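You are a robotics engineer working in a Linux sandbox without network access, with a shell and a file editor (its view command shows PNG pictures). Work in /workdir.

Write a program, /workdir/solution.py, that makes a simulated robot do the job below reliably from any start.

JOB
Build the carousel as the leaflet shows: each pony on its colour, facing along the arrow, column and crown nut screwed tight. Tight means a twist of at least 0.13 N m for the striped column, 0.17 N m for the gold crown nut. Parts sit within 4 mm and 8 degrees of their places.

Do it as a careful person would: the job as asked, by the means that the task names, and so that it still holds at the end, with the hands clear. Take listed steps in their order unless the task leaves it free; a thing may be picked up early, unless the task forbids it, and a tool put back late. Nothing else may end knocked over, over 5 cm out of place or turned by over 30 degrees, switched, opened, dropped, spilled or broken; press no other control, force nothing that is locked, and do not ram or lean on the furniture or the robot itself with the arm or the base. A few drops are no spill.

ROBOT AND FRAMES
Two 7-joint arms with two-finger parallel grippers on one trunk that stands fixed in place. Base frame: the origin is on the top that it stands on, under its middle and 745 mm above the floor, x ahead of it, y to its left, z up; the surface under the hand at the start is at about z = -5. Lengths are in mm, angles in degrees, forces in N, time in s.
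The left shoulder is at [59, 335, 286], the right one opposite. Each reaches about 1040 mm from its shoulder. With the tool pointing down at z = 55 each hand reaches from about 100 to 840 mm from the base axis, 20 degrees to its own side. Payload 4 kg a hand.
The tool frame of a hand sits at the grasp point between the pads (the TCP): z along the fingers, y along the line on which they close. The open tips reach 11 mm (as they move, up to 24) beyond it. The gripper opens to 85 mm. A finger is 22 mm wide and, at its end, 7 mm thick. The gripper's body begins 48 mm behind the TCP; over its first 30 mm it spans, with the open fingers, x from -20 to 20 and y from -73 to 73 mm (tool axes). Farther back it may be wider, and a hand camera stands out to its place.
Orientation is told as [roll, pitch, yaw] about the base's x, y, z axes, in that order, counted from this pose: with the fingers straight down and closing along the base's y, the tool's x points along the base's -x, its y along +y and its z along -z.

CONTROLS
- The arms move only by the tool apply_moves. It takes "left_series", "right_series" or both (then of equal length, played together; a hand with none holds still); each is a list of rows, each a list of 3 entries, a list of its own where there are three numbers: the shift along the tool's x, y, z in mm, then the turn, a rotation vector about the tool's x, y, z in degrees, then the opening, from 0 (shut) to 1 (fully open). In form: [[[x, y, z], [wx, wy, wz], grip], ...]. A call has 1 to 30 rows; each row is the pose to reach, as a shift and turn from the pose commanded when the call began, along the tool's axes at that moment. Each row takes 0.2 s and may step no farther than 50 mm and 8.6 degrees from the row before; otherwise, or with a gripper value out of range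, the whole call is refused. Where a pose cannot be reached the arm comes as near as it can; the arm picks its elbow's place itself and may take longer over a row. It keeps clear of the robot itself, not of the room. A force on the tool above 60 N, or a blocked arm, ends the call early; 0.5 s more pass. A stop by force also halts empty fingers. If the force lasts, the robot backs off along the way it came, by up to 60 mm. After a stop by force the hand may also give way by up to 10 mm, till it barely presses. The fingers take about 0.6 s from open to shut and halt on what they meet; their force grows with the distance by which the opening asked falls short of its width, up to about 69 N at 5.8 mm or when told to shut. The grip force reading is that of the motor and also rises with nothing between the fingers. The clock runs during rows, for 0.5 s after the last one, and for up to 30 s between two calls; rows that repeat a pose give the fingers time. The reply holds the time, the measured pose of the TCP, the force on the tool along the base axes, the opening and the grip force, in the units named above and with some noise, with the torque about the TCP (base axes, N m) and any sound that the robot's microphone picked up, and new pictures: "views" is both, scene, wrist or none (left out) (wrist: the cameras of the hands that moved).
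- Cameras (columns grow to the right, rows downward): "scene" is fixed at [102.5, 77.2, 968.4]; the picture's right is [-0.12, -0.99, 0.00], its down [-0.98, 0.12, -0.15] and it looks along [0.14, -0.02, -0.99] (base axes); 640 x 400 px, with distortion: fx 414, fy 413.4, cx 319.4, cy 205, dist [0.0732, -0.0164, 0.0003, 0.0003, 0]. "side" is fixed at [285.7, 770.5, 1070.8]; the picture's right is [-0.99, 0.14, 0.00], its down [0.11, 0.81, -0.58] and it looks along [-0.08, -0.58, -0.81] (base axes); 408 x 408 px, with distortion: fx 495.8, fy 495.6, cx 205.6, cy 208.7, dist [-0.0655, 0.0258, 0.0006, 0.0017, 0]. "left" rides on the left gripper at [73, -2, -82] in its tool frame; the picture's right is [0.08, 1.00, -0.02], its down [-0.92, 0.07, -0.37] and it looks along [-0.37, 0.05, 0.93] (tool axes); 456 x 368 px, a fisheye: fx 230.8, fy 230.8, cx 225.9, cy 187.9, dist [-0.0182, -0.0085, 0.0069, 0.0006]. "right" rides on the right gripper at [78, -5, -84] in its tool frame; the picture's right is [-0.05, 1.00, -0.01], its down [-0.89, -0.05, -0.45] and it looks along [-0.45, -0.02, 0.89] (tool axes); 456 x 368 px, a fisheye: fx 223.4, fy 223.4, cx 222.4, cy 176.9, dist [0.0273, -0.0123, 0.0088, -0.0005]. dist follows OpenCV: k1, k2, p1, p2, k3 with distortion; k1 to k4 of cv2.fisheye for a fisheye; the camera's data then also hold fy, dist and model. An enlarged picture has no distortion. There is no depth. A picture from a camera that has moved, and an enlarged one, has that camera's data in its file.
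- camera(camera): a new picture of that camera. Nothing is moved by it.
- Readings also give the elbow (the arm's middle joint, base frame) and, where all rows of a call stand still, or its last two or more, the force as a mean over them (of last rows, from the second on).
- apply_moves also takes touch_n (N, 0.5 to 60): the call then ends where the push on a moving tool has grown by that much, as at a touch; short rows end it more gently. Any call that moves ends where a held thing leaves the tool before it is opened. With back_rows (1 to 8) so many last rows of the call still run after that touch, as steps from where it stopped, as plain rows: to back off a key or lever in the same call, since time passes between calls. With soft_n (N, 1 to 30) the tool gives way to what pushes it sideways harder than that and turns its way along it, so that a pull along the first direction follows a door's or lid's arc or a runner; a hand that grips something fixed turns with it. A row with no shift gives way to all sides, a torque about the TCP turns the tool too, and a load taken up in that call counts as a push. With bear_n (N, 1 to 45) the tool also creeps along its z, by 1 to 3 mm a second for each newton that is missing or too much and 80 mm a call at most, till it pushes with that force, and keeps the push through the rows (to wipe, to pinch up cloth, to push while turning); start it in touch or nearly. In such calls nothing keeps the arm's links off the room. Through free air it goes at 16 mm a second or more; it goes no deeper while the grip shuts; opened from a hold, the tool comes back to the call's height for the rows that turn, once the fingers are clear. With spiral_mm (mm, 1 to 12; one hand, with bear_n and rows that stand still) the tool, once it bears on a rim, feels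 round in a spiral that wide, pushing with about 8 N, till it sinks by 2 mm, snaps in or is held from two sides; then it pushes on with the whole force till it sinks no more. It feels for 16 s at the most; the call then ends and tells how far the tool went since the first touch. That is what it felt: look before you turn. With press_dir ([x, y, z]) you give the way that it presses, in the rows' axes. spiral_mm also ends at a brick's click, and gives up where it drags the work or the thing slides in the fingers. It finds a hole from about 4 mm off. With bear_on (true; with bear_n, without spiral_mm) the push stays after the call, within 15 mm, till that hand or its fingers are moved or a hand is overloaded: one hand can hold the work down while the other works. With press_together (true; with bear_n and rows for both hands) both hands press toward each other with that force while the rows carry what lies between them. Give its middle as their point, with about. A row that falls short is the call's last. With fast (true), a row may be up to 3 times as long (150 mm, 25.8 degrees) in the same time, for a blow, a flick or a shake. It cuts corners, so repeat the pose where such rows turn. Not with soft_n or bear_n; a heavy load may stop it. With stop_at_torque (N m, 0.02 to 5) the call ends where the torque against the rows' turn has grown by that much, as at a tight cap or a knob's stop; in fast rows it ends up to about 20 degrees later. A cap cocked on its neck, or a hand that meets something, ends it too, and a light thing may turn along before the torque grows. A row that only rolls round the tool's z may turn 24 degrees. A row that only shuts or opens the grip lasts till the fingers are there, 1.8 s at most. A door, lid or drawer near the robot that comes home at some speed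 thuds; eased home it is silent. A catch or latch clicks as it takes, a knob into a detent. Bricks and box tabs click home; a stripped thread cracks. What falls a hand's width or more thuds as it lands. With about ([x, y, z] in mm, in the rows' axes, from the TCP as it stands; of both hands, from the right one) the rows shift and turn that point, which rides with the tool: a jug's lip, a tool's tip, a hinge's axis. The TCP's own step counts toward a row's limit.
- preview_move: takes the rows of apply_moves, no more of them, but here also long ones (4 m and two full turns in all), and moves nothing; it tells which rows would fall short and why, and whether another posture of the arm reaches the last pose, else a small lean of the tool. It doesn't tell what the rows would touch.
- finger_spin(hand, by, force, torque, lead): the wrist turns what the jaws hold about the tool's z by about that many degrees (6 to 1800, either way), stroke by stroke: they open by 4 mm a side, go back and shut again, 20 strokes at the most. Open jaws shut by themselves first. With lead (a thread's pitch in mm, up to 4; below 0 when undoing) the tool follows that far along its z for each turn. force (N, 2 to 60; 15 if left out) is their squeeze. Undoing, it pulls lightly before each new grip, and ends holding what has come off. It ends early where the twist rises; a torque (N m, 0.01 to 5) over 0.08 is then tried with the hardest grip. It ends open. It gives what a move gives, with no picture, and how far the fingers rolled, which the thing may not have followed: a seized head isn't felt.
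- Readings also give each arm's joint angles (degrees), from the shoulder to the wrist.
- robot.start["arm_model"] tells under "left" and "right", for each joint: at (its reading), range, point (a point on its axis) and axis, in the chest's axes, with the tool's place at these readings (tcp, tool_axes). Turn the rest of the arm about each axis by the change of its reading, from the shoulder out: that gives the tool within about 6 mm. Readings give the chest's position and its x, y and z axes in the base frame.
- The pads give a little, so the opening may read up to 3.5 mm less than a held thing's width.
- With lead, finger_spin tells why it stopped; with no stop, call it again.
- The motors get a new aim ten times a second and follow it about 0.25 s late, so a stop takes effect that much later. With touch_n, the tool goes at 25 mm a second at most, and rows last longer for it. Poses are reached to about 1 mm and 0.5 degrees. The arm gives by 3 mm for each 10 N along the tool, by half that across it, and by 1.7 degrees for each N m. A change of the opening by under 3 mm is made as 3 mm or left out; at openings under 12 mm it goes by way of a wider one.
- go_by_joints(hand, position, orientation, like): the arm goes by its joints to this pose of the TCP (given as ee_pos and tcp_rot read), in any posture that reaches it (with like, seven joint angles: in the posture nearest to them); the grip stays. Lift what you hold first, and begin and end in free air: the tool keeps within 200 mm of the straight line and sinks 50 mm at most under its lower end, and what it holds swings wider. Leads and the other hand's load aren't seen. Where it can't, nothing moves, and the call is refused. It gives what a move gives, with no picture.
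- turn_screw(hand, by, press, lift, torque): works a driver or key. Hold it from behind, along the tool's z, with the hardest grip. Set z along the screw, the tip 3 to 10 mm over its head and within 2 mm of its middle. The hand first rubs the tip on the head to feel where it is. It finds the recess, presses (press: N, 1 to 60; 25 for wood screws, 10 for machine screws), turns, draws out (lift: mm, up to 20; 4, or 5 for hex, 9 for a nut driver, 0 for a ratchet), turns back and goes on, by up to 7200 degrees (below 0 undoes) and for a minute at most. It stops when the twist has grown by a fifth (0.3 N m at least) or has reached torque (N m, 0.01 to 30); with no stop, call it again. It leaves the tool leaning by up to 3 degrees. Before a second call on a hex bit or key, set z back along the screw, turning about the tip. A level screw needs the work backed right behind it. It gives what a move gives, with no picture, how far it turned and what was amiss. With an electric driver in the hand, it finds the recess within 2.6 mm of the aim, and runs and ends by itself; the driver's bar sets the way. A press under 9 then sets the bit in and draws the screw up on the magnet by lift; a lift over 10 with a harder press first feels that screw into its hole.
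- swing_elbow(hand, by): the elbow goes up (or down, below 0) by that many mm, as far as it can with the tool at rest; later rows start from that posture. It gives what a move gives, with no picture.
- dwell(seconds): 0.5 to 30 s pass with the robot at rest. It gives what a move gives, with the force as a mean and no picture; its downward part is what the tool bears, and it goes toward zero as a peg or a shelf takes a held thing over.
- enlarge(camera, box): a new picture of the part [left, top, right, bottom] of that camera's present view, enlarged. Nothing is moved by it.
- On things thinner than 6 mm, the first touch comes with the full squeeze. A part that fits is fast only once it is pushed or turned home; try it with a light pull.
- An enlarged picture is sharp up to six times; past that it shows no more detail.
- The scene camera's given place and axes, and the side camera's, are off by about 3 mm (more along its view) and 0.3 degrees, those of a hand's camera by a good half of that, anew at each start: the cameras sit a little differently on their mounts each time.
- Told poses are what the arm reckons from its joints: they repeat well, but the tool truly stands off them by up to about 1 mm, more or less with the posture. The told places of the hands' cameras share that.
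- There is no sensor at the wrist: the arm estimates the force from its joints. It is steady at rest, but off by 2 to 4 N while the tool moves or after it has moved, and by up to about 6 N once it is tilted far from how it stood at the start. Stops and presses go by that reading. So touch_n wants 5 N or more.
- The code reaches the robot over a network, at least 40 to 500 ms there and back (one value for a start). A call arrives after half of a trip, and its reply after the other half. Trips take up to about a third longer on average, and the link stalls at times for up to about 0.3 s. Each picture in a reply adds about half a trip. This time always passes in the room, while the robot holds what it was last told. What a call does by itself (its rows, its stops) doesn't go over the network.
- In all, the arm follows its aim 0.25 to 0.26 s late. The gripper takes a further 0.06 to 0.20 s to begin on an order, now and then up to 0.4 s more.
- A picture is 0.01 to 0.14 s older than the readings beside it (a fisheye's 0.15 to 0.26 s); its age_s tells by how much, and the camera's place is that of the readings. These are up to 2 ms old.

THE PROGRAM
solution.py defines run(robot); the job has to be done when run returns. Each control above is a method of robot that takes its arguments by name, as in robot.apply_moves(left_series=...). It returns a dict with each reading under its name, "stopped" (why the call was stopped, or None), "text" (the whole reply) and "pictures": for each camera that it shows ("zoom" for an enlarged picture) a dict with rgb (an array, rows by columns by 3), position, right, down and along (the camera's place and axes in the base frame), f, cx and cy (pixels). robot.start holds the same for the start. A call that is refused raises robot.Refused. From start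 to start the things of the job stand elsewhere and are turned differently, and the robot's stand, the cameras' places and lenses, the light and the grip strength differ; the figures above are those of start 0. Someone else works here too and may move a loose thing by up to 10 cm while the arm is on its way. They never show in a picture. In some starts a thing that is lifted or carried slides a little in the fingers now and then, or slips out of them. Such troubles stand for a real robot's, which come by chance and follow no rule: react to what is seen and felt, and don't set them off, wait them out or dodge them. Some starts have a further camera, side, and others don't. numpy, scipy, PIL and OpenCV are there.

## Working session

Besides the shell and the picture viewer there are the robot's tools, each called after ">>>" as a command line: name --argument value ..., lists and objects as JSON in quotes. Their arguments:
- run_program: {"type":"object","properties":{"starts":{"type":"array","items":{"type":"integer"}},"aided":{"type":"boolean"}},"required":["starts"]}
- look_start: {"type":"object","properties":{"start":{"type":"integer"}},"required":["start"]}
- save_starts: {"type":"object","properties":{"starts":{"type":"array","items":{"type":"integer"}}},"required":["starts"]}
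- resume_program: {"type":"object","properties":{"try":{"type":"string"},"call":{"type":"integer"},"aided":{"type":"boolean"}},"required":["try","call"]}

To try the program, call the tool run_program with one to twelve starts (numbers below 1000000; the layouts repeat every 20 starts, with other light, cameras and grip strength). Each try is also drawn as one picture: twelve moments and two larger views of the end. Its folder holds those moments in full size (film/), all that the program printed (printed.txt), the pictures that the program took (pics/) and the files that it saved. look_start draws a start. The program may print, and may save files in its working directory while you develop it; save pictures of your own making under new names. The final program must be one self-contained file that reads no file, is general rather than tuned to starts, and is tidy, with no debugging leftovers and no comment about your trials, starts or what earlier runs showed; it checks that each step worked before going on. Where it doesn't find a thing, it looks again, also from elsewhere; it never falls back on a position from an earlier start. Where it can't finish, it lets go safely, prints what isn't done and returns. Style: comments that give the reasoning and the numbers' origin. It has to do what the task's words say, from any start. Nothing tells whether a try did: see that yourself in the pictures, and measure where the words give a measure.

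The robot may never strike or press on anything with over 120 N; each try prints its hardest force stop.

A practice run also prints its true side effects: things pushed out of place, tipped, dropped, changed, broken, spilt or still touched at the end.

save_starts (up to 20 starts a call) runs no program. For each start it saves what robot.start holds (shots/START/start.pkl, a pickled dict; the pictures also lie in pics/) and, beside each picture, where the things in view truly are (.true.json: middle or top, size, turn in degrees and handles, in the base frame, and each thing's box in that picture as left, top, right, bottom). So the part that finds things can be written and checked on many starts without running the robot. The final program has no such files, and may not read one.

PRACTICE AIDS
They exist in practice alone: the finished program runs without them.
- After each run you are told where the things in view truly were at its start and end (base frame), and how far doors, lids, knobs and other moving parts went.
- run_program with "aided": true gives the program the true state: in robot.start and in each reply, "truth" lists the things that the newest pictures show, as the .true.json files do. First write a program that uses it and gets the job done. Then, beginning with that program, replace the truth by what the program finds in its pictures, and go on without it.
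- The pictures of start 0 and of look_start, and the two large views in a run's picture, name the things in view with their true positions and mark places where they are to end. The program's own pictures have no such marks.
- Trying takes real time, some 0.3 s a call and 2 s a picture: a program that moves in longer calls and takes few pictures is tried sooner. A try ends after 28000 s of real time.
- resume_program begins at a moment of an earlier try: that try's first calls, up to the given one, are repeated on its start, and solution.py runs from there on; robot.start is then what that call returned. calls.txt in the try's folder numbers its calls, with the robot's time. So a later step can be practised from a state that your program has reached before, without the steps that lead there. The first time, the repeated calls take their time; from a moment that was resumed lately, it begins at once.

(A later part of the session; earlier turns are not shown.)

```bash
cd /workdir && cat src/a_geometry.py src/b_shapes.py src/c_vision.py
```

```text
import contextlib
import dataclasses
import functools
import itertools
import math

import cv2
import numpy as np
from scipy.spatial import ConvexHull
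from scipy.spatial.transform import Rotation

X, Y, Z = np.eye(3)


class Setback(Exception):
    """A step did not work; it may be tried again."""


class NoWay(Setback):
    """A hand cannot get there from where it is."""


# ---------------------------------------------------------------- geometry
# Poses are 4 x 4 matrices; lengths are in mm and angles in degrees.

def unit(v):
    return np.asarray(v, float) / np.linalg.norm(v, axis=-1, keepdims=True)


def frame(origin=(0, 0, 0), axes=np.eye(3)):
    pose = np.eye(4)
    pose[:3, :3], pose[:3, 3] = axes, origin
    return pose


def shift(x=0.0, y=0.0, z=0.0):
    return frame((x, y, z))


def turn(axis, degrees):
    return frame(axes=Rotation.from_rotvec(unit(axis) * degrees, degrees=True).as_matrix())


def inverse(pose):
    return frame(-pose[:3, :3].T @ pose[:3, 3], pose[:3, :3].T)


def place(pose, points):
    return np.asarray(points) @ pose[:3, :3].T + pose[:3, 3]


def turn_vector(pose):
    return Rotation.from_matrix(pose[:3, :3]).as_rotvec(degrees=True)


def apart(a, b):
    """Distance and angle between two poses."""
    step = inverse(a) @ b
    return np.linalg.norm(step[:3, 3]), np.linalg.norm(turn_vector(step))


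def between(a, b, share):
    step = inverse(a) @ b
    axes = Rotation.from_rotvec(turn_vector(step) * share, degrees=True).as_matrix()
    return a @ frame(step[:3, 3] * share, axes)


def steps(total, longest):
    """The sums of equal steps, none longer than that, which make up the total."""
    return np.linspace(0, total, 1 + max(1, math.ceil(abs(total) / longest)))[1:]


def heading(pose):
    return math.degrees(math.atan2(pose[1, 0], pose[0, 0]))


def lean(pose):
    return math.degrees(math.acos(np.clip(pose[2, 2], -1, 1)))


def wrap(degrees, period=360.0):
    return (degrees + period / 2) % period - period / 2


def upright(origin, degrees=0.0):
    return frame(origin) @ turn(Z, degrees)


POINTING_DOWN = turn(Y, 180)    # the tool's axes at roll = pitch = yaw = 0


# ------------------------------------------------------------------ shapes
# A shape is a list of convex pieces, each a colour and its corner points.

class Shape:
    def __init__(self, pieces):
        self.pieces = [(colour, np.array(corners, float)) for colour, corners in pieces]
        self.colours = np.array([colour for colour, _ in pieces] + ["nothing"])
        self.corners = np.vstack([corners for _, corners in self.pieces])
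        self.low, self.high = self.corners.min(0), self.corners.max(0)
        self.middle = (self.low + self.high) / 2
        self.radius = np.linalg.norm(self.corners - self.middle, axis=1).max()
        self.slack = max(1.6, self.radius / 30)    # how far off a rough match may be
        planes, edges, self.owners = [], [], []
        for number, (_, corners) in enumerate(self.pieces):
            hull = ConvexHull(corners)
            planes.append(np.unique(hull.equations.round(6), axis=0))
            normals = hull.equations[:, :3]
            for face, k in itertools.product(range(len(normals)), range(3)):
                other = hull.neighbors[face, k]
                if face < other and normals[face] @ normals[other] < 0.99999:
                    edges.append([*corners[np.delete(hull.simplices[face], k)], normals[face], normals[other]])
                    self.owners.append(number)
        self.edges, self.owners = np.array(edges), np.array(self.owners)
        self.planes = np.vstack(planes).astype(np.float32)
        self.firsts = np.cumsum([0] + [len(p) for p in planes[:-1]])

    def along_edges(self, spacing):
        points = np.vstack([np.linspace(a, b, 2 + int(np.linalg.norm(b - a) / spacing)) for a, b, _, _ in self.edges])
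        return points[np.unique(np.round(points / spacing), axis=0, return_index=True)[1]]

    def skin(self):
        """Points by which collisions are found."""
        return self.along_edges(max(3, self.radius / 50))

    def filling(self):
        """Points strewn through the shape, and the piece that each lies in."""
        points = np.random.default_rng(0).uniform(self.low, self.high, (3000, 3))
        depths = np.maximum.reduceat(points @ self.planes[:, :3].T + self.planes[:, 3], self.firsts, axis=1)
        inside = np.flatnonzero(depths.min(1) < 0)[:150]
        return points[inside], depths[inside].argmin(1)

    def anchor(self, colour):
        return np.vstack([corners for name, corners in self.pieces if name == colour]).mean(0)

    def hit(self, eye, points):
        """The piece (-1: none) that each ray from the eye meets first, and at what share of the way to its point."""
        slope = (points - eye).astype(np.float32) @ self.planes[:, :3].T + np.float32(1e-9)
        share = -(self.planes @ np.r_[eye, 1].astype(np.float32)) / slope
        enters = np.maximum.reduceat(np.where(slope < 0, share, 0), self.firsts, axis=1)
        leaves = np.minimum.reduceat(np.where(slope > 0, share, np.inf), self.firsts, axis=1)
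        enters[(enters >= leaves) | (enters <= 0)] = np.inf
        return np.where(np.isfinite(enters.min(1)), enters.argmin(1), -1), enters.min(1)

    def gap(self, points, enough):
        """About how far the nearest of the points lies outside the shape, but no more than enough."""
        points = points[((points > self.low - enough) & (points < self.high + enough)).all(1)]
        heights = points.astype(np.float32) @ self.planes[:, :3].T + self.planes[:, 3]
        return np.maximum.reduceat(heights, self.firsts, axis=1).min(initial=enough)

    def outline(self, eye, spacing, finest):
        """Points on the borders of colour that the eye sees, with their outward normals and inner colours."""
        a, b, n1, n2 = self.edges.transpose(1, 0, 2)
        rim = np.flatnonzero(np.sum((eye - a) * n1, 1) * np.sum((eye - a) * n2, 1) < 0)
        ends = np.r_[0, np.cumsum(np.linalg.norm(np.cross(b - a, unit(a - eye))[rim], axis=1))]
        share, index = np.modf(np.interp(np.arange(spacing / 2, ends[-1], spacing), ends, np.arange(len(ends))))
        index = rim[index.astype(int)]
        points = a[index] + share[:, None] * (b - a)[index]
        normals = unit(np.cross((b - a)[index], points - eye))
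        normals *= np.sign(np.sum(normals * (n1 + n2)[index], 1))[:, None]
        deeper, inner, outer = (self.hit(eye, points + side * normals)[0] for side in (-finest, -0.3, 0.3))
        colours = self.colours[inner]
        seen = (inner == self.owners[index]) & (colours == self.colours[deeper]) & (colours != self.colours[outer])
        return points[seen], normals[seen], colours[seen]


def block(xs, ys, zs):
    return list(itertools.product(xs, ys, zs))


def lathe(profile, angles=range(0, 360, 15)):
    """A profile of (radius, z) swept about z."""
    return [(r * math.cos(a), r * math.sin(a), z) for r, z in profile for a in np.radians(angles)]


def plate(outline, half):
    """An outline of (x, z) with a half thickness along y."""
    return [(x, y, z) for x, z in outline for y in (-half, half)]


def tip_reach(opening):
    """How far the fingertips lie beyond the TCP: they swing on 57.5 mm links, from 11 mm open to 24 mm shut."""
    return math.sqrt(57.5**2 - (opening / 2 - 5.7)**2) - 33


@functools.lru_cache(maxsize=None)
def gripper_shape(opening, first=0, last=None):
    """The hand in its tool frame, or a run of its pieces: two pads, two fingers, links, body, wrist and camera."""
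    y, z = opening / 2, tip_reach(opening)
    finger = [(11, [(y, z), (y + 7.5, z), (y + 7.5, z - 37.5), (y, z - 37.5)]),
              (8, [(y + 7, z - 5), (y + 13, z - 11), (y + 16, z - 38), (y + 7, z - 38)]),
              (14, [(y + 14, z - 34), (y + 32, z - 47), (60 + y / 3, -55 - y / 2), (60 + y / 4, -94), (25, -94)]),
              (20, [(y + 1, z - 39), (y + 14, z - 39), (y + 15, z - 48), (20, -84), (6, -78)])]
    pieces = [[(x, side * v, w) for v, w in outline for x in (-half, half)]
              for half, outline in finger for side in (-1, 1)]
    pieces += [block((-31, 31), (-22, 22), [-63]) + block((-32, 32), (-43, 43), (-78, -105)),
               lathe([(39, -100), (46, -145), (46, -270)], range(0, 360, 30)),
               lathe([(46, -240), (62, -280), (62, -340), (46, -360)], range(0, 360, 30)),
               block((-54, -34), (-22, 22), (-122, -86)),
               block((0, 80), (-48, 48), (-168, -142)),
               block((30, 100), (-22, 22), (-125, -86))]
    return Shape([("black", piece) for piece in pieces[first:last]])


def pads_shape():
    """The fully open pads in detail, with their rounded tips."""
    tip = [(side * (6.2 + 4.7 * math.cos(a)), 6.2 + 4.7 * math.sin(a))
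           for side in (-1, 1) for a in np.radians([0, 30, 60, 90])]
    pad = np.array(plate(tip + [(-10.9, -26.5), (10.9, -26.5)], 3.3))
    return Shape([("black", pad + side * 45.5 * Y) for side in (-1, 1)])


# The kit's parts at their nominal size (platform 160 mm across, column 130 mm
# high), as measured in enlarged pictures. Each has its origin under its axis.

DECK = 22.0    # height of the platform's deck, in which its origin lies
PONY_COLOURS = ("teal", "purple", "pink", "yellow")    # in the leaflet's order
SOCKETS = {colour: turn(Z, angle) @ shift(x=53) @ turn(Z, 90)    # x runs along the arrow
           for colour, angle in zip(PONY_COLOURS, (0, 90, 270, 180))}


def platform_shape():
    around = range(0, 360, 6)
    arrow = [(x, y, z) for x, y in [(-20, -12), (-20, 12), (12, -12), (12, 12), (30, 0)] for z in (0, 0.1)]
    pieces = [("red", lathe([(80.1, -19.5), (80.1, -2.5)], around)),
              ("wood", lathe([(80, -2.5), (80, -0.6), (79.4, 0)], around)),
              ("gold", lathe([(5, 0), (5, 6.7), (3.4, 11.3)]))]
    for colour, socket in SOCKETS.items():
        pieces += [(colour, place(socket, arrow)), ("black", place(socket, block((-4.2, 4.2), (-4.2, 4.2), (0.1, 0.2))))]
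    return Shape(pieces)


def column_shape():
    bands = itertools.pairwise([13, 21.2, 26.2, 35.4, 40.4, 49.5, 54.5, 63.7, 68.7, 74.2])
    return Shape([("gold", lathe([(15, 0), (15, 8), (12, 13)])),
                  *[(colour, lathe([(radius, low), (radius, high)]))
                    for (colour, radius), (low, high) in zip(itertools.cycle([("cream", 12), ("brick", 12.2)]), bands)],
                  ("gold", lathe([(12, 74.2), (15, 81.5), (14, 82.7)])),
                  ("gold", lathe([(4.7, 82.7), (4.7, 126.5), (3.4, 130)]))])


def pony_shape(colour):
    coat = [[(-18.7, 59.1), (-16.2, 61.6), (9, 61.6), (16.6, 52.9), (16.7, 49.2), (11.4, 45.6), (-11.1, 45.6),
             (-18.9, 48.4)],
            [(-18.9, 48.4), (-23.7, 33.7), (-19.2, 32.2), (-11.1, 45.6)],
            [(11.4, 45.6), (20.8, 32.9), (24.6, 35.2), (16.7, 49.2)],
            [(9, 61.6), (12.2, 74), (19.6, 67.2), (16.6, 52.9)],
            [(12.2, 74), (17.7, 77.9), (30.3, 68.8), (27.7, 64), (19.6, 67.2)]]
    hair = [[(4.3, 61.8), (7.9, 75.3), (13.5, 81.6), (15.9, 78.8), (8.1, 61.3)],
            [(-18.5, 59.9), (-24.8, 60.5), (-29, 49.4), (-27.7, 48.3), (-21.2, 53.4)]]
    return Shape([("gold", block((-4, 4), (-4, 4), (0, 20.2))),
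                  ("gold", lathe([(2.5, 20.2), (2.5, 96), (1.7, 97)], range(0, 360, 30))),
                  ("gold", plate([(-8.3, 52.6), (2.4, 52.6), (3.5, 61.9), (-9.7, 61.9)], 6)),
                  *[(colour, plate(outline, 5.4)) for outline in coat],
                  *[("white", plate(outline, 2.7)) for outline in hair]])


def canopy_shape():
    sectors = [(colour, lathe([(0, 0), (79.5, 0), (79.5, 10.2), (15.8, 29), (0, 29)], np.linspace(a, a + 30, 5)))
               for colour, a in zip(itertools.cycle(("white", "red")), range(0, 360, 30))]
    return Shape(sectors + [("red", lathe([(15.8, 29), (15.8, 44.8)])), ("black", lathe([(5.3, 44.8), (5.3, 44.9)]))])


def nut_shape():
    return Shape([("gold", lathe([(12.6, 0), (13.7, 2.6), (13.7, 14.9), (10, 23.2), (4.5, 32)])),
                  ("black", lathe([(3.2, 32), (3.2, 32.1)])), ("black", lathe([(5.2, -0.1), (5.2, 0)]))])


def pennant_shape():
    knob = [(6 * math.sin(a), 53 + 6 * math.cos(a)) for a in np.radians(range(0, 181, 30))]
    return Shape([("white", lathe([(2.6, 0), (3, 1), (3, 48)], range(0, 360, 30))), ("blue", lathe(knob, range(0, 360, 30))),
                  ("blue", plate([(2.5, 29.5), (2.5, 47.1), (29.8, 38.8)], 1.1))])


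PONY_STANDS = [shift(x, y) for x in (-270, -170) for y in (-75, 10)]
PENNANT_STAND, DOWEL = shift(-220, 90), shift(150, -85)


def board_shape():
    """The board's green top, in which its origin lies, with its rim, the stands and the column's dowel."""
    pieces = [("wood", block((-330, 330), (-140, 140), (-5.6, -0.1))),
              ("green", block((-325, 325), (-135, 135), (-0.1, 0))),
              ("wood", place(DOWEL, lathe([(4, 0), (4, 13.5)], range(0, 360, 45)))),
              ("wood", place(PENNANT_STAND, block((-15, 15), (-15, 15), (0, 13.5)))),
              ("black", place(PENNANT_STAND, lathe([(3.5, 13.5), (3.5, 13.6)])))]
    for stand in PONY_STANDS:
        pieces += [("wood", place(stand, block((-17, 17), (-17, 17), (0, 13.5)))),
                   ("black", place(stand, block((-4.7, 4.7), (-4.7, 4.7), (13.5, 13.6))))]
    return Shape(pieces)


@functools.lru_cache(maxsize=None)
def surroundings_shape(wary):
    """In the board's frame: the table, the wall, the leaning leaflet, and the table's ends, where other things stand.

    Where there is no other way, the ends are left out and a finger may brush the leaflet, which stands loose.
    """
    edge = 175 if wary else 190
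    pieces = [block((-700, 700), (-600, 500), (-60, -5.7)), block((-700, 700), (400, 500), (0, 800)),
              block((-520, 520), (edge, 400), [-5]) + block((-520, 520), (edge + 120, 400), [275]),
              block((-700, -430), (-150, 400), (0, 215)), block((410, 700), (-400, 400), (0, 215)),
              block((365, 410), (-90, 150), (-5, 25))]
    return Shape([("wood", piece) for piece in pieces[:None if wary else 3]])


MAST_SLOPE = 0.19    # the camera mast leans backwards


def trunk_shape():
    """In the base frame: the camera mast with its foot, and the arms' bases, with the berth that the robot keeps."""
    around = range(0, 360, 30)
    pieces = [lathe([(53, -15), (53, 70)], around), block((-110, 78), (-30, 30), (60, 135)),
              [(x + 10 - MAST_SLOPE * z, y, z) for x, y, z in lathe([(30, 135), (45, 900)], around)],
              *[np.add(lathe([(63, -15), (63, 350)], around), (59, side * 335, 0)) for side in (-1, 1)]]
    return Shape([("black", piece) for piece in pieces])


# ------------------------------------------------------------------ vision

class Thing:
    """A shape at a pose; size holds its scale factors along its own axes."""

    def __init__(self, name, shape, pose=None, size=(1.0, 1.0, 1.0)):
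        self.name, self.shape, self.pose, self.size = name, shape, pose, np.asarray(size)

    def at(self, pose):
        return Thing(self.name, self.shape, pose, self.size)

    def to_base(self, points):
        return place(self.pose, points * self.size)

    def to_own(self, points):
        return place(inverse(self.pose), points) / self.size

    def bear(self, pose):
        """A pose that is given in the shape's own frame, in the base frame."""
        return self.pose @ frame(pose[:3, 3] * self.size, pose[:3, :3])

    @property
    def middle(self):
        return self.to_base(self.shape.middle)

    def grounded(self, pose):
        """The pose, raised or lowered till the thing would rest on z = 0."""
        return shift(z=-self.at(pose).to_base(self.shape.corners)[:, 2].min()) @ pose

    def surround(self, margin):
        """Points that frame the thing with a margin."""
        corners = self.to_base(self.shape.corners)
        return np.vstack([corners + margin * way for way in (X, -X, Y, -Y)])

    def clearance(self, others, enough):
        """About how far the thing is from the nearest of the others, but no more than enough."""
        gap = enough
        for other in others:
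            if gap > 0 and np.linalg.norm(other.middle - self.middle) < 1.1 * (self.shape.radius + other.shape.radius) + gap:
                for a, b in ((self, other), (other, self)):
                    gap = min(gap, a.shape.gap(a.to_own(b.to_base(b.shape.skin)), max(gap, 0)))
        return gap

    def meets(self, eye, points):
        """At what share of its way to each point a ray from the eye meets the thing (inf: never)."""
        return self.shape.hit(self.to_own(eye), self.to_own(points))[1]

    def hides(self, eye, points):
        return self.meets(eye, points) < 0.995

    def outline(self, view, spacing, others=()):
        """The shape's outline in the base frame, as far as the view shows it."""
        points, normals, colours = self.shape.outline(self.to_own(view.eye), spacing, 3 * view.grain(self.middle))
        points, normals = self.to_base(points), unit(normals / self.size) @ self.pose[:3, :3].T
        seen = view.shows(points)
        for other in [*view.hands, *others]:
            if seen.any():
                seen[seen] = ~other.hides(view.eye, points[seen])
        return points[seen], normals[seen], colours[seen], len(points)


def camera_pose(picture):
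    return frame(picture["position"], np.c_[picture["right"], picture["down"], picture["along"]])


class View:
    """An enlarged picture, which is a plain pinhole picture."""

    def __init__(self, picture, offset=(0, 0, 0), hands=()):
        self.rgb = cv2.GaussianBlur(picture["rgb"].astype(np.float32), (0, 0), 0.8)
        self.pose = frame(offset) @ camera_pose(picture)
        self.eye = self.pose[:3, 3]
        self.focal, self.centre = picture["f"], np.array([picture["cx"], picture["cy"]])
        self.hands = hands

    def pixels(self, points):
        local = place(inverse(self.pose), points)
        return self.centre + self.focal * local[..., :2] / np.maximum(local[..., 2:], 1)

    def shows(self, points):
        pixels = self.pixels(points)
        return ((pixels > 3) & (pixels < np.array(self.rgb.shape[1::-1]) - 4)).all(-1)

    def colour_at(self, points):
        return cv2.remap(self.rgb, self.pixels(points).astype(np.float32), None, cv2.INTER_LINEAR,
                         borderMode=cv2.BORDER_REPLICATE)

    def on_plane(self, pixels, height):
        """Where the rays through these pixels reach that height."""
        rays = np.c_[(pixels - self.centre) / self.focal, np.ones(len(pixels))] @ self.pose[:3, :3].T
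        return self.eye + rays * (height - self.eye[2]) / np.minimum(rays[:, 2:], -0.01)

    def grain(self, point):
        """The size of a pixel at this point."""
        return place(inverse(self.pose), point)[2] / self.focal


# Each colour as log(red / green) and log(blue / green), which shading leaves
# alone, counted from white under the room's warm light.
WHITE = (0.05, -0.12)
HUES = {"blue": (-0.38, 0.45), "brick": (0.5, -0.17), "cream": (0.09, -0.11), "gold": (0.2, -0.66),
        "green": (-0.17, -0.17), "pink": (0.38, 0.15), "purple": (0.24, 0.42), "red": (0.75, 0.05),
        "teal": (-0.58, -0.05), "white": (0.02, -0.03), "wood": (0.11, -0.21), "yellow": (0.16, -0.75)}


def likeness(rgb, colour):
    """How much each pixel looks like the colour, from 0 to 1. Cameras differ most in how strong a hue comes out."""
    if colour == "black":
        return 1 / (1 + (rgb.mean(-1) / 100)**4)
    r, g, b = np.moveaxis(np.log(rgb + 10), -1, 0)
    red, blue = r - g - WHITE[0], b - g - WHITE[1]
    usual = math.hypot(*HUES[colour])
    along = (red * HUES[colour][0] + blue * HUES[colour][1]) / usual
    across = (red * HUES[colour][1] - blue * HUES[colour][0]) / usual
    nearest = np.clip(along, 0.8 * usual, 2.5 * usual)
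    return 1 / (1 + (((along - nearest)**2 + across**2) / (0.16 + 0.15 * nearest)**2)**2)


def edge_evidence(inner, outer, deeper, colours):
    """Evidence, from 0 to 1, of a border between two pixels with the row's colour inside it.

    A change of hue counts more than one of brightness, which a shadow makes too.
    """
    r, g, b = np.moveaxis((inner - outer) / (inner + outer + 24), -1, 0)
    contrast = 4 * (r * r + g * g + b * b) - 11 / 9 * (r + g + b)**2
    alike = np.zeros(contrast.shape)
    for colour in set(colours):
        alike[colours == colour] = likeness(deeper[colours == colour], colour)
    return contrast / (contrast + 0.06**2) * (0.1 + 0.9 * alike)


def edges_across(view, points, normals, colours, reach):
    """Offsets along the normals, and for each point and offset the evidence (0 to 1) that its border lies there."""
    step = max(view.grain(points.mean(0)), reach / 25)
    count = math.ceil(reach / step) + 3
    offsets = step * np.arange(-count, count + 1)
    rgb = view.colour_at(points[:, None] + offsets[:, None] * normals[:, None])
    change = np.linalg.norm(rgb[:, 1:-3] - rgb[:, 3:-1], axis=-1)
    before, here, after = change[:, :-2], change[:, 1:-1], change[:, 2:]
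    peak = (here > before) & (here >= after)
    exact = offsets[3:-3] + step * peak * (after - before) / np.maximum(2 * (2 * here - before - after), 1e-6)
    inside = offsets[3:-3, None] - max(3 * step, 1.2)    # a part's very rim mirrors the room
    deeper = view.colour_at(points[:, None] + inside * normals[:, None])
    return exact, peak * edge_evidence(rgb[:, 1:-5], rgb[:, 5:-1], deeper, colours)


def fit(thing, views, spread, others=(), about=None, reach=6.0, size_spread=(0, 0)):
    """Moves a thing till its outline lies on the views' edges. Returns it, and the share of the outline that does.

    spread tells how far the pose may be off: three shifts and three turns, in the frame about.
    """
    if about is None:
        about = frame(thing.middle)
    spread = np.r_[spread[:3], np.radians(spread[3:]), size_spread]
    first, state = thing, np.zeros(8)
    for blur in np.geomspace(reach / 2, 0.3, 7):
        rows, whole, names = [], 0, []
        for view in views:
            points, normals, colours, count = thing.outline(view, 1.5, others)
            whole += max(len(points), min(0.4 * count, 120))
            if len(points):
                lever, normal = place(inverse(about), points), normals @ about[:3, :3]
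                grow = thing.to_own(points) * (normals @ thing.pose[:3, :3])
                slopes = np.c_[normal, np.cross(lever, normal), grow[:, :2].sum(1), grow[:, 2]] * spread
                width = max(blur, 0.7 * view.grain(points.mean(0)))
                rows.append((slopes, width, *edges_across(view, points, normals, colours, 3 * width + 1)))
                names.extend(colours)
        step = np.zeros(8)
        for _ in range(8):
            stiffness, pull, found = np.eye(8), -state.copy(), []
            for slopes, width, offsets, evidence in rows:
                near = evidence * np.exp(-0.5 * ((offsets - (slopes @ step)[:, None]) / width)**2)
                weights, aims = near.max(1), offsets[np.arange(len(near)), near.argmax(1)]
                found.extend(weights)
                weighted = slopes.T * weights / (4 * width**2)
                stiffness, pull = stiffness + weighted @ slopes, pull + weighted @ aims
            step = np.linalg.solve(stiffness, pull)
        state += step
        change = state * spread
        move = frame(change[:3], Rotation.from_rotvec(change[3:6]).as_matrix())
        thing = Thing(first.name, first.shape, about @ move @ inverse(about) @ first.pose, first.size + change[[6, 6, 7]])
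    # A look-alike, such as a printed line, may suit one colour well, so each main colour has to show.
    found, kinds = np.array(found), [np.array(names) == name for name in set(names)]
    return thing, min([found.sum() / max(whole, 1)] + [3 * found[kind].mean() for kind in kinds if kind.mean() > 0.25])


def grid(step, *counts):
    """Shifts on a grid, so many steps to either side along each axis."""
    return step * np.array(list(itertools.product(*[range(-n, n + 1) for n in counts])), float)


def rough_match(view, outline, shifts, slack):
    """For each shift, the share of an outline that comes within slack of an edge."""
    points, normals, colours, count = outline
    if not len(points):
        return np.zeros(len(shifts))
    inner, outer = (view.colour_at((points + side * normals)[:, None] + shifts) for side in (-slack, slack))
    return edge_evidence(inner, outer, inner, colours).sum(0) / max(len(points), 0.6 * count)


def align(guesses, views, shifts, others=(), count=1):
    """The guesses that suit the views best, each moved by the best of the shifts."""
    tried = []
    for guess in guesses:
        slack = guess.shape.slack
        spacing = slack * (2 if len(guesses) == 1 else 3)
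        match = sum(rough_match(view, guess.outline(view, spacing, others), shifts, slack) for view in views)
        tried.append((match.max(), guess.at(frame(shifts[match.argmax()]) @ guess.pose)))
    return [guess for _, guess in sorted(tried, key=lambda entry: -entry[0])[:count]]


def best_fit(guesses, *arguments, lead=0.05, **options):
    """The fit from the first guess, which is the likeliest, unless another is clearly better."""
    fits = [fit(guess, *arguments, **options) for guess in guesses]
    return max(fits, key=lambda entry: entry[1] + lead * (entry is fits[0]))


def colour_spots(view, colour, radius):
    """Pixels around which edges of this colour run in several directions, with their strengths.

    Straight borders and wood grain, which run one way only, do not count.
    """
    logs = np.log(view.rgb + 10)
    dx, dy = (cv2.Sobel(logs, -1, *order, scale=0.25) for order in ((1, 0), (0, 1)))
    tensor = np.stack([np.sum(a * b, -1) for a, b in ((dx, dx), (dy, dy), (dx, dy))])
    tensor *= cv2.dilate(likeness(view.rgb, colour), np.ones((3, 3))) / (tensor[0] + tensor[1] + 0.15**2)
    blur = 0.7 * radius / view.grain(view.on_plane(np.array([view.rgb.shape[1::-1]]) / 2, 0)[0])
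    xx, yy, xy = (cv2.GaussianBlur(layer, (0, 0), blur) for layer in tensor)
    strength = xx + yy - np.hypot(xx - yy, 2 * xy)
    rows, columns = np.nonzero((strength == cv2.dilate(strength, np.ones((9, 9)))) & (strength > 0.003))
    return np.c_[columns, rows], strength[rows, columns]


def has_colour(thing, view, colour, rivals):
    """Whether a thing's pieces of this colour look no more like one of the rival colours."""
    corners = np.array([corners.mean(0) for name, corners in thing.shape.pieces if name == colour])
    rgb = view.colour_at(thing.to_base(corners)[:, None] + grid(1.5, 1, 1, 1))
    return max(rivals, key=lambda rival: likeness(rgb, rival).sum() * (1.3 if rival == colour else 1)) == colour


def set_at(thing, view, pixel, colour, rests):
    """The best guesses for a thing in one of its resting poses, with its piece of that colour near the pixel."""
    marks = [thing.at(rest).to_base(thing.shape.anchor(colour)) for rest in rests]
    guesses = [thing.at(frame(view.on_plane(pixel[None], mark[2])[0] - mark) @ rest) for rest, mark in zip(rests, marks)]
    return align(guesses, [view], grid(1.4 * thing.shape.slack, 5, 5, 0), count=4)


def tumble(thing, views, colour, points):
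    """The best guesses for a thing in any attitude, with its piece of that colour near one of the points.

    The best of many random poses climb, in ever smaller steps, to where the thing covers most of its own colours.
    """
    random, (marks, pieces) = np.random.default_rng(0), thing.shape.filling
    colours, kinds = np.unique(thing.shape.colours[pieces], return_inverse=True)
    anchor = thing.shape.anchor(colour) * thing.size
    charts = [np.stack([cv2.GaussianBlur(likeness(view.rgb, name), (0, 0), 1 / view.grain(points[0])) for name in colours])
              for view in views]

    def cover(turns, origins):
        cloud, total = origins[:, None] + (marks * thing.size - anchor) @ turns.inv().as_matrix(), 0
        for view, chart in zip(views, charts):
            pixels = view.pixels(cloud).clip(0, np.array(chart.shape[:0:-1]) - 1).astype(int)
            spread = pixels - pixels.mean(1, keepdims=True)
            extent = np.abs(np.linalg.det(spread.transpose(0, 2, 1) @ spread))**0.25
            total += extent * (chart[kinds, pixels[..., 1], pixels[..., 0]].mean(1) - 0.35)
        return total

    turns, origins = Rotation.from_quat(random.normal(size=(8000, 4))), random.normal(random.choice(points, 8000), 3)
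    best = np.argsort(cover(turns, origins))[-40:]
    for stride in np.geomspace(4, 0.7, 12):
        steps = random.normal(0, stride, (2, 40 * 25, 3)) * (np.arange(40 * 25) % 25 > 0)[:, None]
        turns = Rotation.from_rotvec(3 * steps[0], degrees=True) * turns[best.repeat(25)]
        origins = origins[best.repeat(25)] + steps[1]
        best = cover(turns, origins).reshape(40, 25).argmax(1) + 25 * np.arange(40)
    guesses = [thing.at(frame(origins[k], turns[k].as_matrix()) @ frame(-anchor)) for k in best]
    return align(guesses, views, grid(1.5, 1, 1, 1), count=4)
```

```bash
cd /workdir && cat src/d_arm.py src/e_kit.py
```

```text
# -------------------------------------------------------------------- arms

OPEN = 85.0      # the gripper's full opening
TOUCH = 7.0      # N; the force reading wanders by up to 4 N in motion


class Chain:
    """An arm's kinematics: a ball joint at the shoulder, a hinge at the elbow and a ball joint at the wrist."""

    def __init__(self, start, side):
        model = start["arm_model"][side]
        link = frame(start["chest position"], np.array(start["chest axes"]).T)
        self.points, self.axes = [], []    # with all joints at zero, where the arm points straight up
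        for point, axis, angle in zip(np.array(model["point"]), model["axis"], model["at"]):
            self.points.append(place(link, point))
            self.axes.append(unit(link[:3, :3] @ axis))
            link = link @ frame(point) @ turn(axis, -angle) @ frame(-point)
        self.tool = link @ frame(model["tcp"], Rotation.from_matrix(np.array(model["tool_axes"]).T).as_matrix())
        self.low, self.high = np.array(model["range"]).T
        self.low[3] = 20    # a stretched arm could not lift what it has taken
        self.signs = np.sign(np.sum(self.axes, axis=1))
        self.shoulder = np.r_[self.points[0][:2], self.points[1][2]]
        self.upper, self.fore, self.hand = np.diff([p[2] for p in self.points[1::2]] + [self.tool[2, 3]])

    def forward(self, joints):
        link = np.eye(4)
        for point, axis, angle in zip(self.points, self.axes, joints):
            link = link @ frame(point) @ turn(axis, angle) @ frame(-point)
        return link @ self.tool

    def posture(self, pose):
        """Joint angles for a tool pose, elbow up, and a strain that grows near the joints' limits (inf: no way)."""
        reach = place(pose, -self.hand * Z) - self.shoulder
        span = np.linalg.norm(reach)
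        cosine = (span**2 - self.upper**2 - self.fore**2) / (2 * self.upper * self.fore)
        if abs(cosine) >= 1:
            return None, math.inf
        bend, ahead = math.acos(cosine), reach / span
        foot = (span**2 + self.upper**2 - self.fore**2) / (2 * span)
        swing = np.arange(-40.0, 41.0, 10.0)    # of the elbow about the line from shoulder to wrist
        out = Rotation.from_rotvec(np.outer(swing, ahead), degrees=True).apply(unit(Z - ahead[2] * ahead))
        along = (foot * ahead + math.sqrt(self.upper**2 - foot**2) * out) / self.upper
        hinge = np.cross(out, ahead)
        shoulder = np.stack([np.cross(hinge, along), hinge, along], -1)
        forearm = shoulder @ Rotation.from_rotvec(bend * Y).as_matrix()
        wrist = forearm.transpose(0, 2, 1) @ pose[:3, :3] @ self.tool[:3, :3].T

        def zyz(m, sign):
            return np.c_[np.arctan2(sign * m[:, 1, 2], sign * m[:, 0, 2]), sign * np.arccos(m[:, 2, 2].clip(-1, 1)),
                         np.arctan2(sign * m[:, 2, 1], -sign * m[:, 2, 0])]

        joints = self.signs * np.degrees(np.c_[zyz(shoulder, np.where(shoulder[:, 2, 0] < 0, 1, -1)),
                                               np.full(len(swing), bend), zyz(wrist, 1)])
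        # Room to the limits, in units of what the short moves around a pose may use up.
        room = np.minimum((joints - self.low) / [15, 10, 15, 10, 15, 6, 12], (self.high - joints) / [15, 10, 15, 2, 15, 5, 12])
        elbow = self.shoulder + self.upper * along
        links = np.concatenate([np.linspace(end, elbow, 9) for end in (self.shoulder, self.shoulder + reach)])
        mast = np.hypot(np.maximum(0, links[..., 0] + MAST_SLOPE * links[..., 2]), links[..., 1])    # pass in front of it
        other_arm = np.linalg.norm(links[..., :2] - self.shoulder[:2] * (1, -1), axis=2)
        room = np.c_[room, (np.minimum(mast, other_arm).min(0) - 105) / 15]
        strain = np.where(room.min(1) > 1, np.maximum(0, 3 - room).sum(1) + np.abs(swing) / 10, math.inf)
        return joints[strain.argmin()], strain.min()


def enlarge(robot, camera, lens, pose, points):
    """An enlarged picture of the points, by a camera with this lens at this pose; None if they are out of view."""
    local = place(inverse(pose), points)
    across = np.hypot(local[:, 0], local[:, 1]) + 1e-9
    angle = np.arctan2(across, local[:, 2]).clip(0, 1.4)
    radius = angle if lens.get("model") == "fisheye" else np.tan(angle)
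    radius = radius * (1 + lens["dist"][0] * radius**2) if "dist" in lens else radius
    pixels = [lens["cx"], lens["cy"]] + lens["f"] * local[:, :2] * (radius / across)[:, None]
    limit = np.array(lens["rgb"].shape[1::-1])
    middle, half = (pixels.max(0) + pixels.min(0)) / 2, np.maximum(np.ptp(pixels, axis=0), limit[0] / 7) / 2
    low, high = np.clip([middle - half, middle + half], 0, limit).round().astype(int)
    if min(high - low) < 25:
        return None
    return robot.enlarge(camera=camera, box=[*low.tolist(), *high.tolist()])["pictures"]["zoom"]


class Arm:
    def __init__(self, robot, side):
        self.robot, self.side = robot, side
        self.chain = Chain(robot.start, side)
        self.twists = []    # all readings of the torque about the vertical
        self.read(robot.start)
        self.opening = OPEN
        self.lens = robot.start["pictures"][side]
        self.mount = inverse(self.pose) @ camera_pose(self.lens)
        self.mount_error, self.mount_match = np.zeros(3), 0.0
        self.load = None    # the thing in the fingers, with its pose in the tool frame

    def read(self, reply):
        axes = Rotation.from_euler("xyz", reply[f"{self.side}_tcp_rot"], degrees=True).as_matrix()
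        self.pose = frame(reply[f"{self.side}_ee_pos"], axes) @ POINTING_DOWN
        self.width = reply[f"{self.side}_grip_width"]
        self.joints = np.array(reply[f"{self.side}_joint angles"])
        self.force = np.array(reply[f"{self.side}_wrist_force"])
        self.twists.append(reply[f"{self.side}_ft_torque"][2])

    def command(self, control, **arguments):
        try:
            reply = control(**arguments)
        except self.robot.Refused as refusal:
            raise NoWay(str(refusal)) from refusal
        width = self.width
        self.read(reply)
        if self.load and not self.grips():
            raise Setback(f"the {self.load.name} slipped out of the fingers")
        if self.load and self.width < width - 4:    # it may hang lower by the length of the column's spindle
            self.load.pose = frame(-45 * self.pose[2, :3]) @ self.load.pose
            raise Setback(f"the {self.load.name} slid in the fingers")
        return reply

    def grips(self):
        return self.width > self.opening + 1.2

    def hand(self, pose=None, opening=None):
        return Thing("hand", gripper_shape(round(self.width if opening is None else opening)),
                     self.pose if pose is None else pose)

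    def play(self, poses, **options):
        """Moves through the poses; returns why it was stopped, if it was."""
        moves = [inverse(self.pose) @ pose for pose in poses]
        rows = [[move[:3, 3].tolist(), turn_vector(move).tolist(), self.opening / OPEN] for move in moves]
        reply = self.command(self.robot.apply_moves, **{f"{self.side}_series": rows}, **options)
        if not reply["stopped"] and "out of reach" in reply["text"] and max(apart(self.pose, poses[-1])) > 4:
            raise NoWay(f"the {self.side} hand fell short")
        return reply["stopped"]

    def slide(self, goal, stride=25.0, **options):
        """Moves in a straight line, by at most stride mm a row."""
        far, angle = apart(self.pose, goal)
        count = min(30, max(1, math.ceil(far / stride), math.ceil(angle / 8)))
        return self.play([between(self.pose, goal, (k + 1) / count) for k in range(count)], **options)

    def settle(self, goal):
        """Comes down to a pose in steps, each of which takes up the lag that the joints' friction has left."""
        return any(self.slide(shift(z=rise) @ goal, 5, touch_n=TOUCH) for rise in (3, 1.5, 0))

    def swing(self, goal, joints):
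        """Goes by the joints; in halves where the robot finds no way in one piece."""
        middle = (self.joints + joints) / 2
        halfway = self.chain.forward(middle)
        stray = halfway[:3, 3] - (self.pose[:3, 3] + goal[:3, 3]) / 2
        short = np.abs(joints - middle).max() < 10
        if short or np.linalg.norm(stray) < 150 and stray[2] > -35:    # one call may stray 200 mm, and sink 50
            angles = Rotation.from_matrix((goal @ POINTING_DOWN)[:3, :3]).as_euler("xyz", degrees=True)
            try:
                return self.command(self.robot.go_by_joints, hand=self.side, position=goal[:3, 3].tolist(),
                                    orientation=angles.tolist(), like=joints.tolist())["stopped"]
            except NoWay:
                if short:
                    raise
        return self.swing(halfway, middle) or self.swing(goal, joints)

    def set_fingers(self, opening):
        if opening != self.opening:
            self.opening = opening
            self.play([self.pose])

    def relax(self):
        """Takes a push off the work, so that the tool does not sink when the fingers open (it gives 0.3 mm a N)."""
        for _ in range(3):
            if self.force[2] > 3:
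                self.play([shift(z=0.3 * self.force[2]) @ self.pose])

    def look(self, points):
        """A view of these points. The pause lets the arm come to rest, as a picture is up to 0.26 s old."""
        self.command(self.robot.dwell, seconds=0.5)
        picture = enlarge(self.robot, self.side, self.lens, self.pose @ self.mount, points)
        if picture is None:
            raise Setback(f"the {self.side} camera does not see the place")
        return View(picture, self.pose[:3, :3] @ self.mount_error, [self.hand()])

    def calibrate(self):
        """Finds how far the camera sits off its told place, from where it sees the open fingertips."""
        pads = Thing("pads", pads_shape(), self.pose)
        views = [self.look(place(self.pose, block((-16, 16), (side * 36, side * 55), (-18, 16)))) for side in (-1, 1)]
        for view in views:
            view.hands = [Thing("links", gripper_shape(OPEN, 2), self.pose)]
        seen, match = best_fit(align([pads], views, grid(1, 4, 4, 4)), views, [2, 2, 2, 0, 0, 0], reach=4)
        if match > max(self.mount_match, 0.55):
            self.mount_error, self.mount_match = self.mount_error - (inverse(pads.pose) @ seen.pose)[:3, 3], match


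# --------------------------------------------------------------------- kit

@dataclasses.dataclass
class Grip:
    """The fingers close across a part's axis."""
    height: float          # of the point on the axis that is held
    width: float           # of the part there
    bite: float            # how far the fingertips reach beyond that point
    gape: float = 16.0     # how much wider than the part they open
    aside: float = 0.0     # how far the point lies off the pads' middle
    over: float = 0.0      # how far the hand stays off the axis, so that the tips clear the floor
    tilts: tuple = (0, 15, -15, 30, -30)
    swivels: tuple = (0,)  # turns about the vertical, for a part that lies
    ahead: float = 0.0     # how far the point lies off the axis, along the part's x
    toll: float = 0.0      # what speaks against it

    @property
    def point(self):
        return np.array([self.ahead, 0, self.height])

    def tool_pose(self, size, azimuth=0.0, tilt=0.0, spin=0.0):
        """The tool in the part's frame. With no tilt it comes from the part's top; it tilts towards the azimuth."""
        return (frame(self.point * size) @ turn(Z, azimuth) @ shift(x=self.over) @ turn(Y, tilt) @ POINTING_DOWN
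                @ shift(-self.aside, 0, self.bite - tip_reach(self.width)) @ turn(Z, spin))


@dataclasses.dataclass
class Seat:
    """A place where a part can be put."""
    base: str              # the thing that bears it
    pose: np.ndarray       # of the part, in that thing's frame
    depth: float = 0.0     # how far the part sinks after it has met the mouth; 0 on a plain floor
    sweep: float = 0.0     # the turn that the hand is to make with it there
    toll: float = 0.0      # what else speaks against it

    def turned(self, degrees):
        return dataclasses.replace(self, pose=upright(self.pose[:3, 3], degrees) @ frame(axes=self.pose[:3, :3]))


@dataclasses.dataclass
class Kind:
    shape: Shape
    colour: str                   # by which it is sought
    patch: float                  # radius of the patch of that colour
    period: float = 360.0         # it looks the same after this turn about its axis; 0 if it is round
    lies: tuple = ()              # attitudes in which it can lie
    top_grip: Grip = None         # when it stands
    side_grips: tuple = ()        # when it lies
    rough_grips: tuple = ()       # good enough to fetch it from a cramped place


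FROM_TOP, FROM_FOOT = (35, 45, 55, 62, 70, 80, 90), (90, 105, 120, 135)
IN_SIGHT = FROM_TOP[1:]    # at 35 degrees the hand's camera would see a thin part end on, and not how it hangs
ALL_ROUND = range(30, 360, 30)


def corner_grip(height, width, tilts, swivels=(0,)):
    """For a thin part on the floor: the pads' lowest corner, rounded by 4.7 mm, takes it."""
    return Grip(height, width, 4.7, 7, 6.2 if tilts in (FROM_TOP, IN_SIGHT) else -6.2, 1.5, tilts, swivels)


# A pony lies on a flank, or balances on one of the four long edges of its outline.
PONY_LIES = (turn(X, 90), turn(X, -90), *[turn(Y, pitch) for pitch in (80, 135, -71, -122)])
KINDS = {"board": Kind(board_shape(), "green", 300),
         "platform": Kind(platform_shape(), "teal", 22),
         "canopy": Kind(canopy_shape(), "red", 60, 60, (), Grip(37, 31.6, 6)),
         "column": Kind(column_shape(), "gold", 18, 0, (turn(X, 90),), Grip(81.5, 30, 12),
                        (Grip(55, 24, 7, 12, tilts=FROM_TOP + FROM_FOOT),),
                        (Grip(12, 30, 7, 7, tilts=FROM_FOOT), Grip(30, 24, 7, 7, tilts=FROM_FOOT),
                         Grip(98, 9.4, 7, 7, tilts=FROM_TOP), Grip(120, 9.4, 7, 7, tilts=FROM_TOP))),
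         **{f"{colour} pony": Kind(pony_shape(colour), colour, 25, 360, PONY_LIES, Grip(89, 5, 6, 10),
                                   (corner_grip(90, 5, IN_SIGHT),),
                                   (corner_grip(4, 8, FROM_FOOT), corner_grip(15, 8, FROM_TOP + FROM_FOOT)))
            for colour in PONY_COLOURS},
         "nut": Kind(nut_shape(), "gold", 16, 0, (turn(X, 90), turn(X, 115)), Grip(11, 27, 5),
                     (Grip(11, 27, 6, 12, tilts=FROM_TOP + FROM_FOOT),),
                     (Grip(14, 28, 6, 22, tilts=FROM_TOP + FROM_FOOT, swivels=ALL_ROUND),)),
         "pennant": Kind(pennant_shape(), "blue", 15, 360, (turn(X, 87), turn(X, -87)), Grip(53, 12, 5),
                         (corner_grip(22, 6, IN_SIGHT), corner_grip(53, 12, IN_SIGHT)),
                         (corner_grip(4, 6, FROM_TOP), corner_grip(9, 6, FROM_FOOT), corner_grip(53, 12, FROM_TOP, ALL_ROUND),
                          corner_grip(29.5, 59, (70, 90), (90, 270))))}
PARTS = [name for name in KINDS if name != "board"]


def askew(name, pose):
    """The least turn about its axis by which a part in this pose looks turned."""
    return wrap(heading(pose), KINDS[name].period) if KINDS[name].period else 0


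STROKE = -240.0    # one stroke of screwing, clockwise from above; the wrist rolls 350 degrees in all
THREAD = 7.4       # how far column and nut still have to go when they rest on their thread's start
PITCH = 2.4        # of both threads
TIGHT = {"column": 0.13, "nut": 0.17}    # N m, as the job asks
SEATS = {"column": Seat("platform", shift(z=THREAD), 4.6, STROKE),    # in the leaflet's order
         **{f"{colour} pony": Seat("platform", socket @ shift(z=-17), 17) for colour, socket in SOCKETS.items()},
         "canopy": Seat("column", shift(z=75.6), 47.3),
         "nut": Seat("canopy", shift(z=44.3 + THREAD), 2.8, STROKE),
         "pennant": Seat("nut", shift(z=16.8), 15.2)}
```

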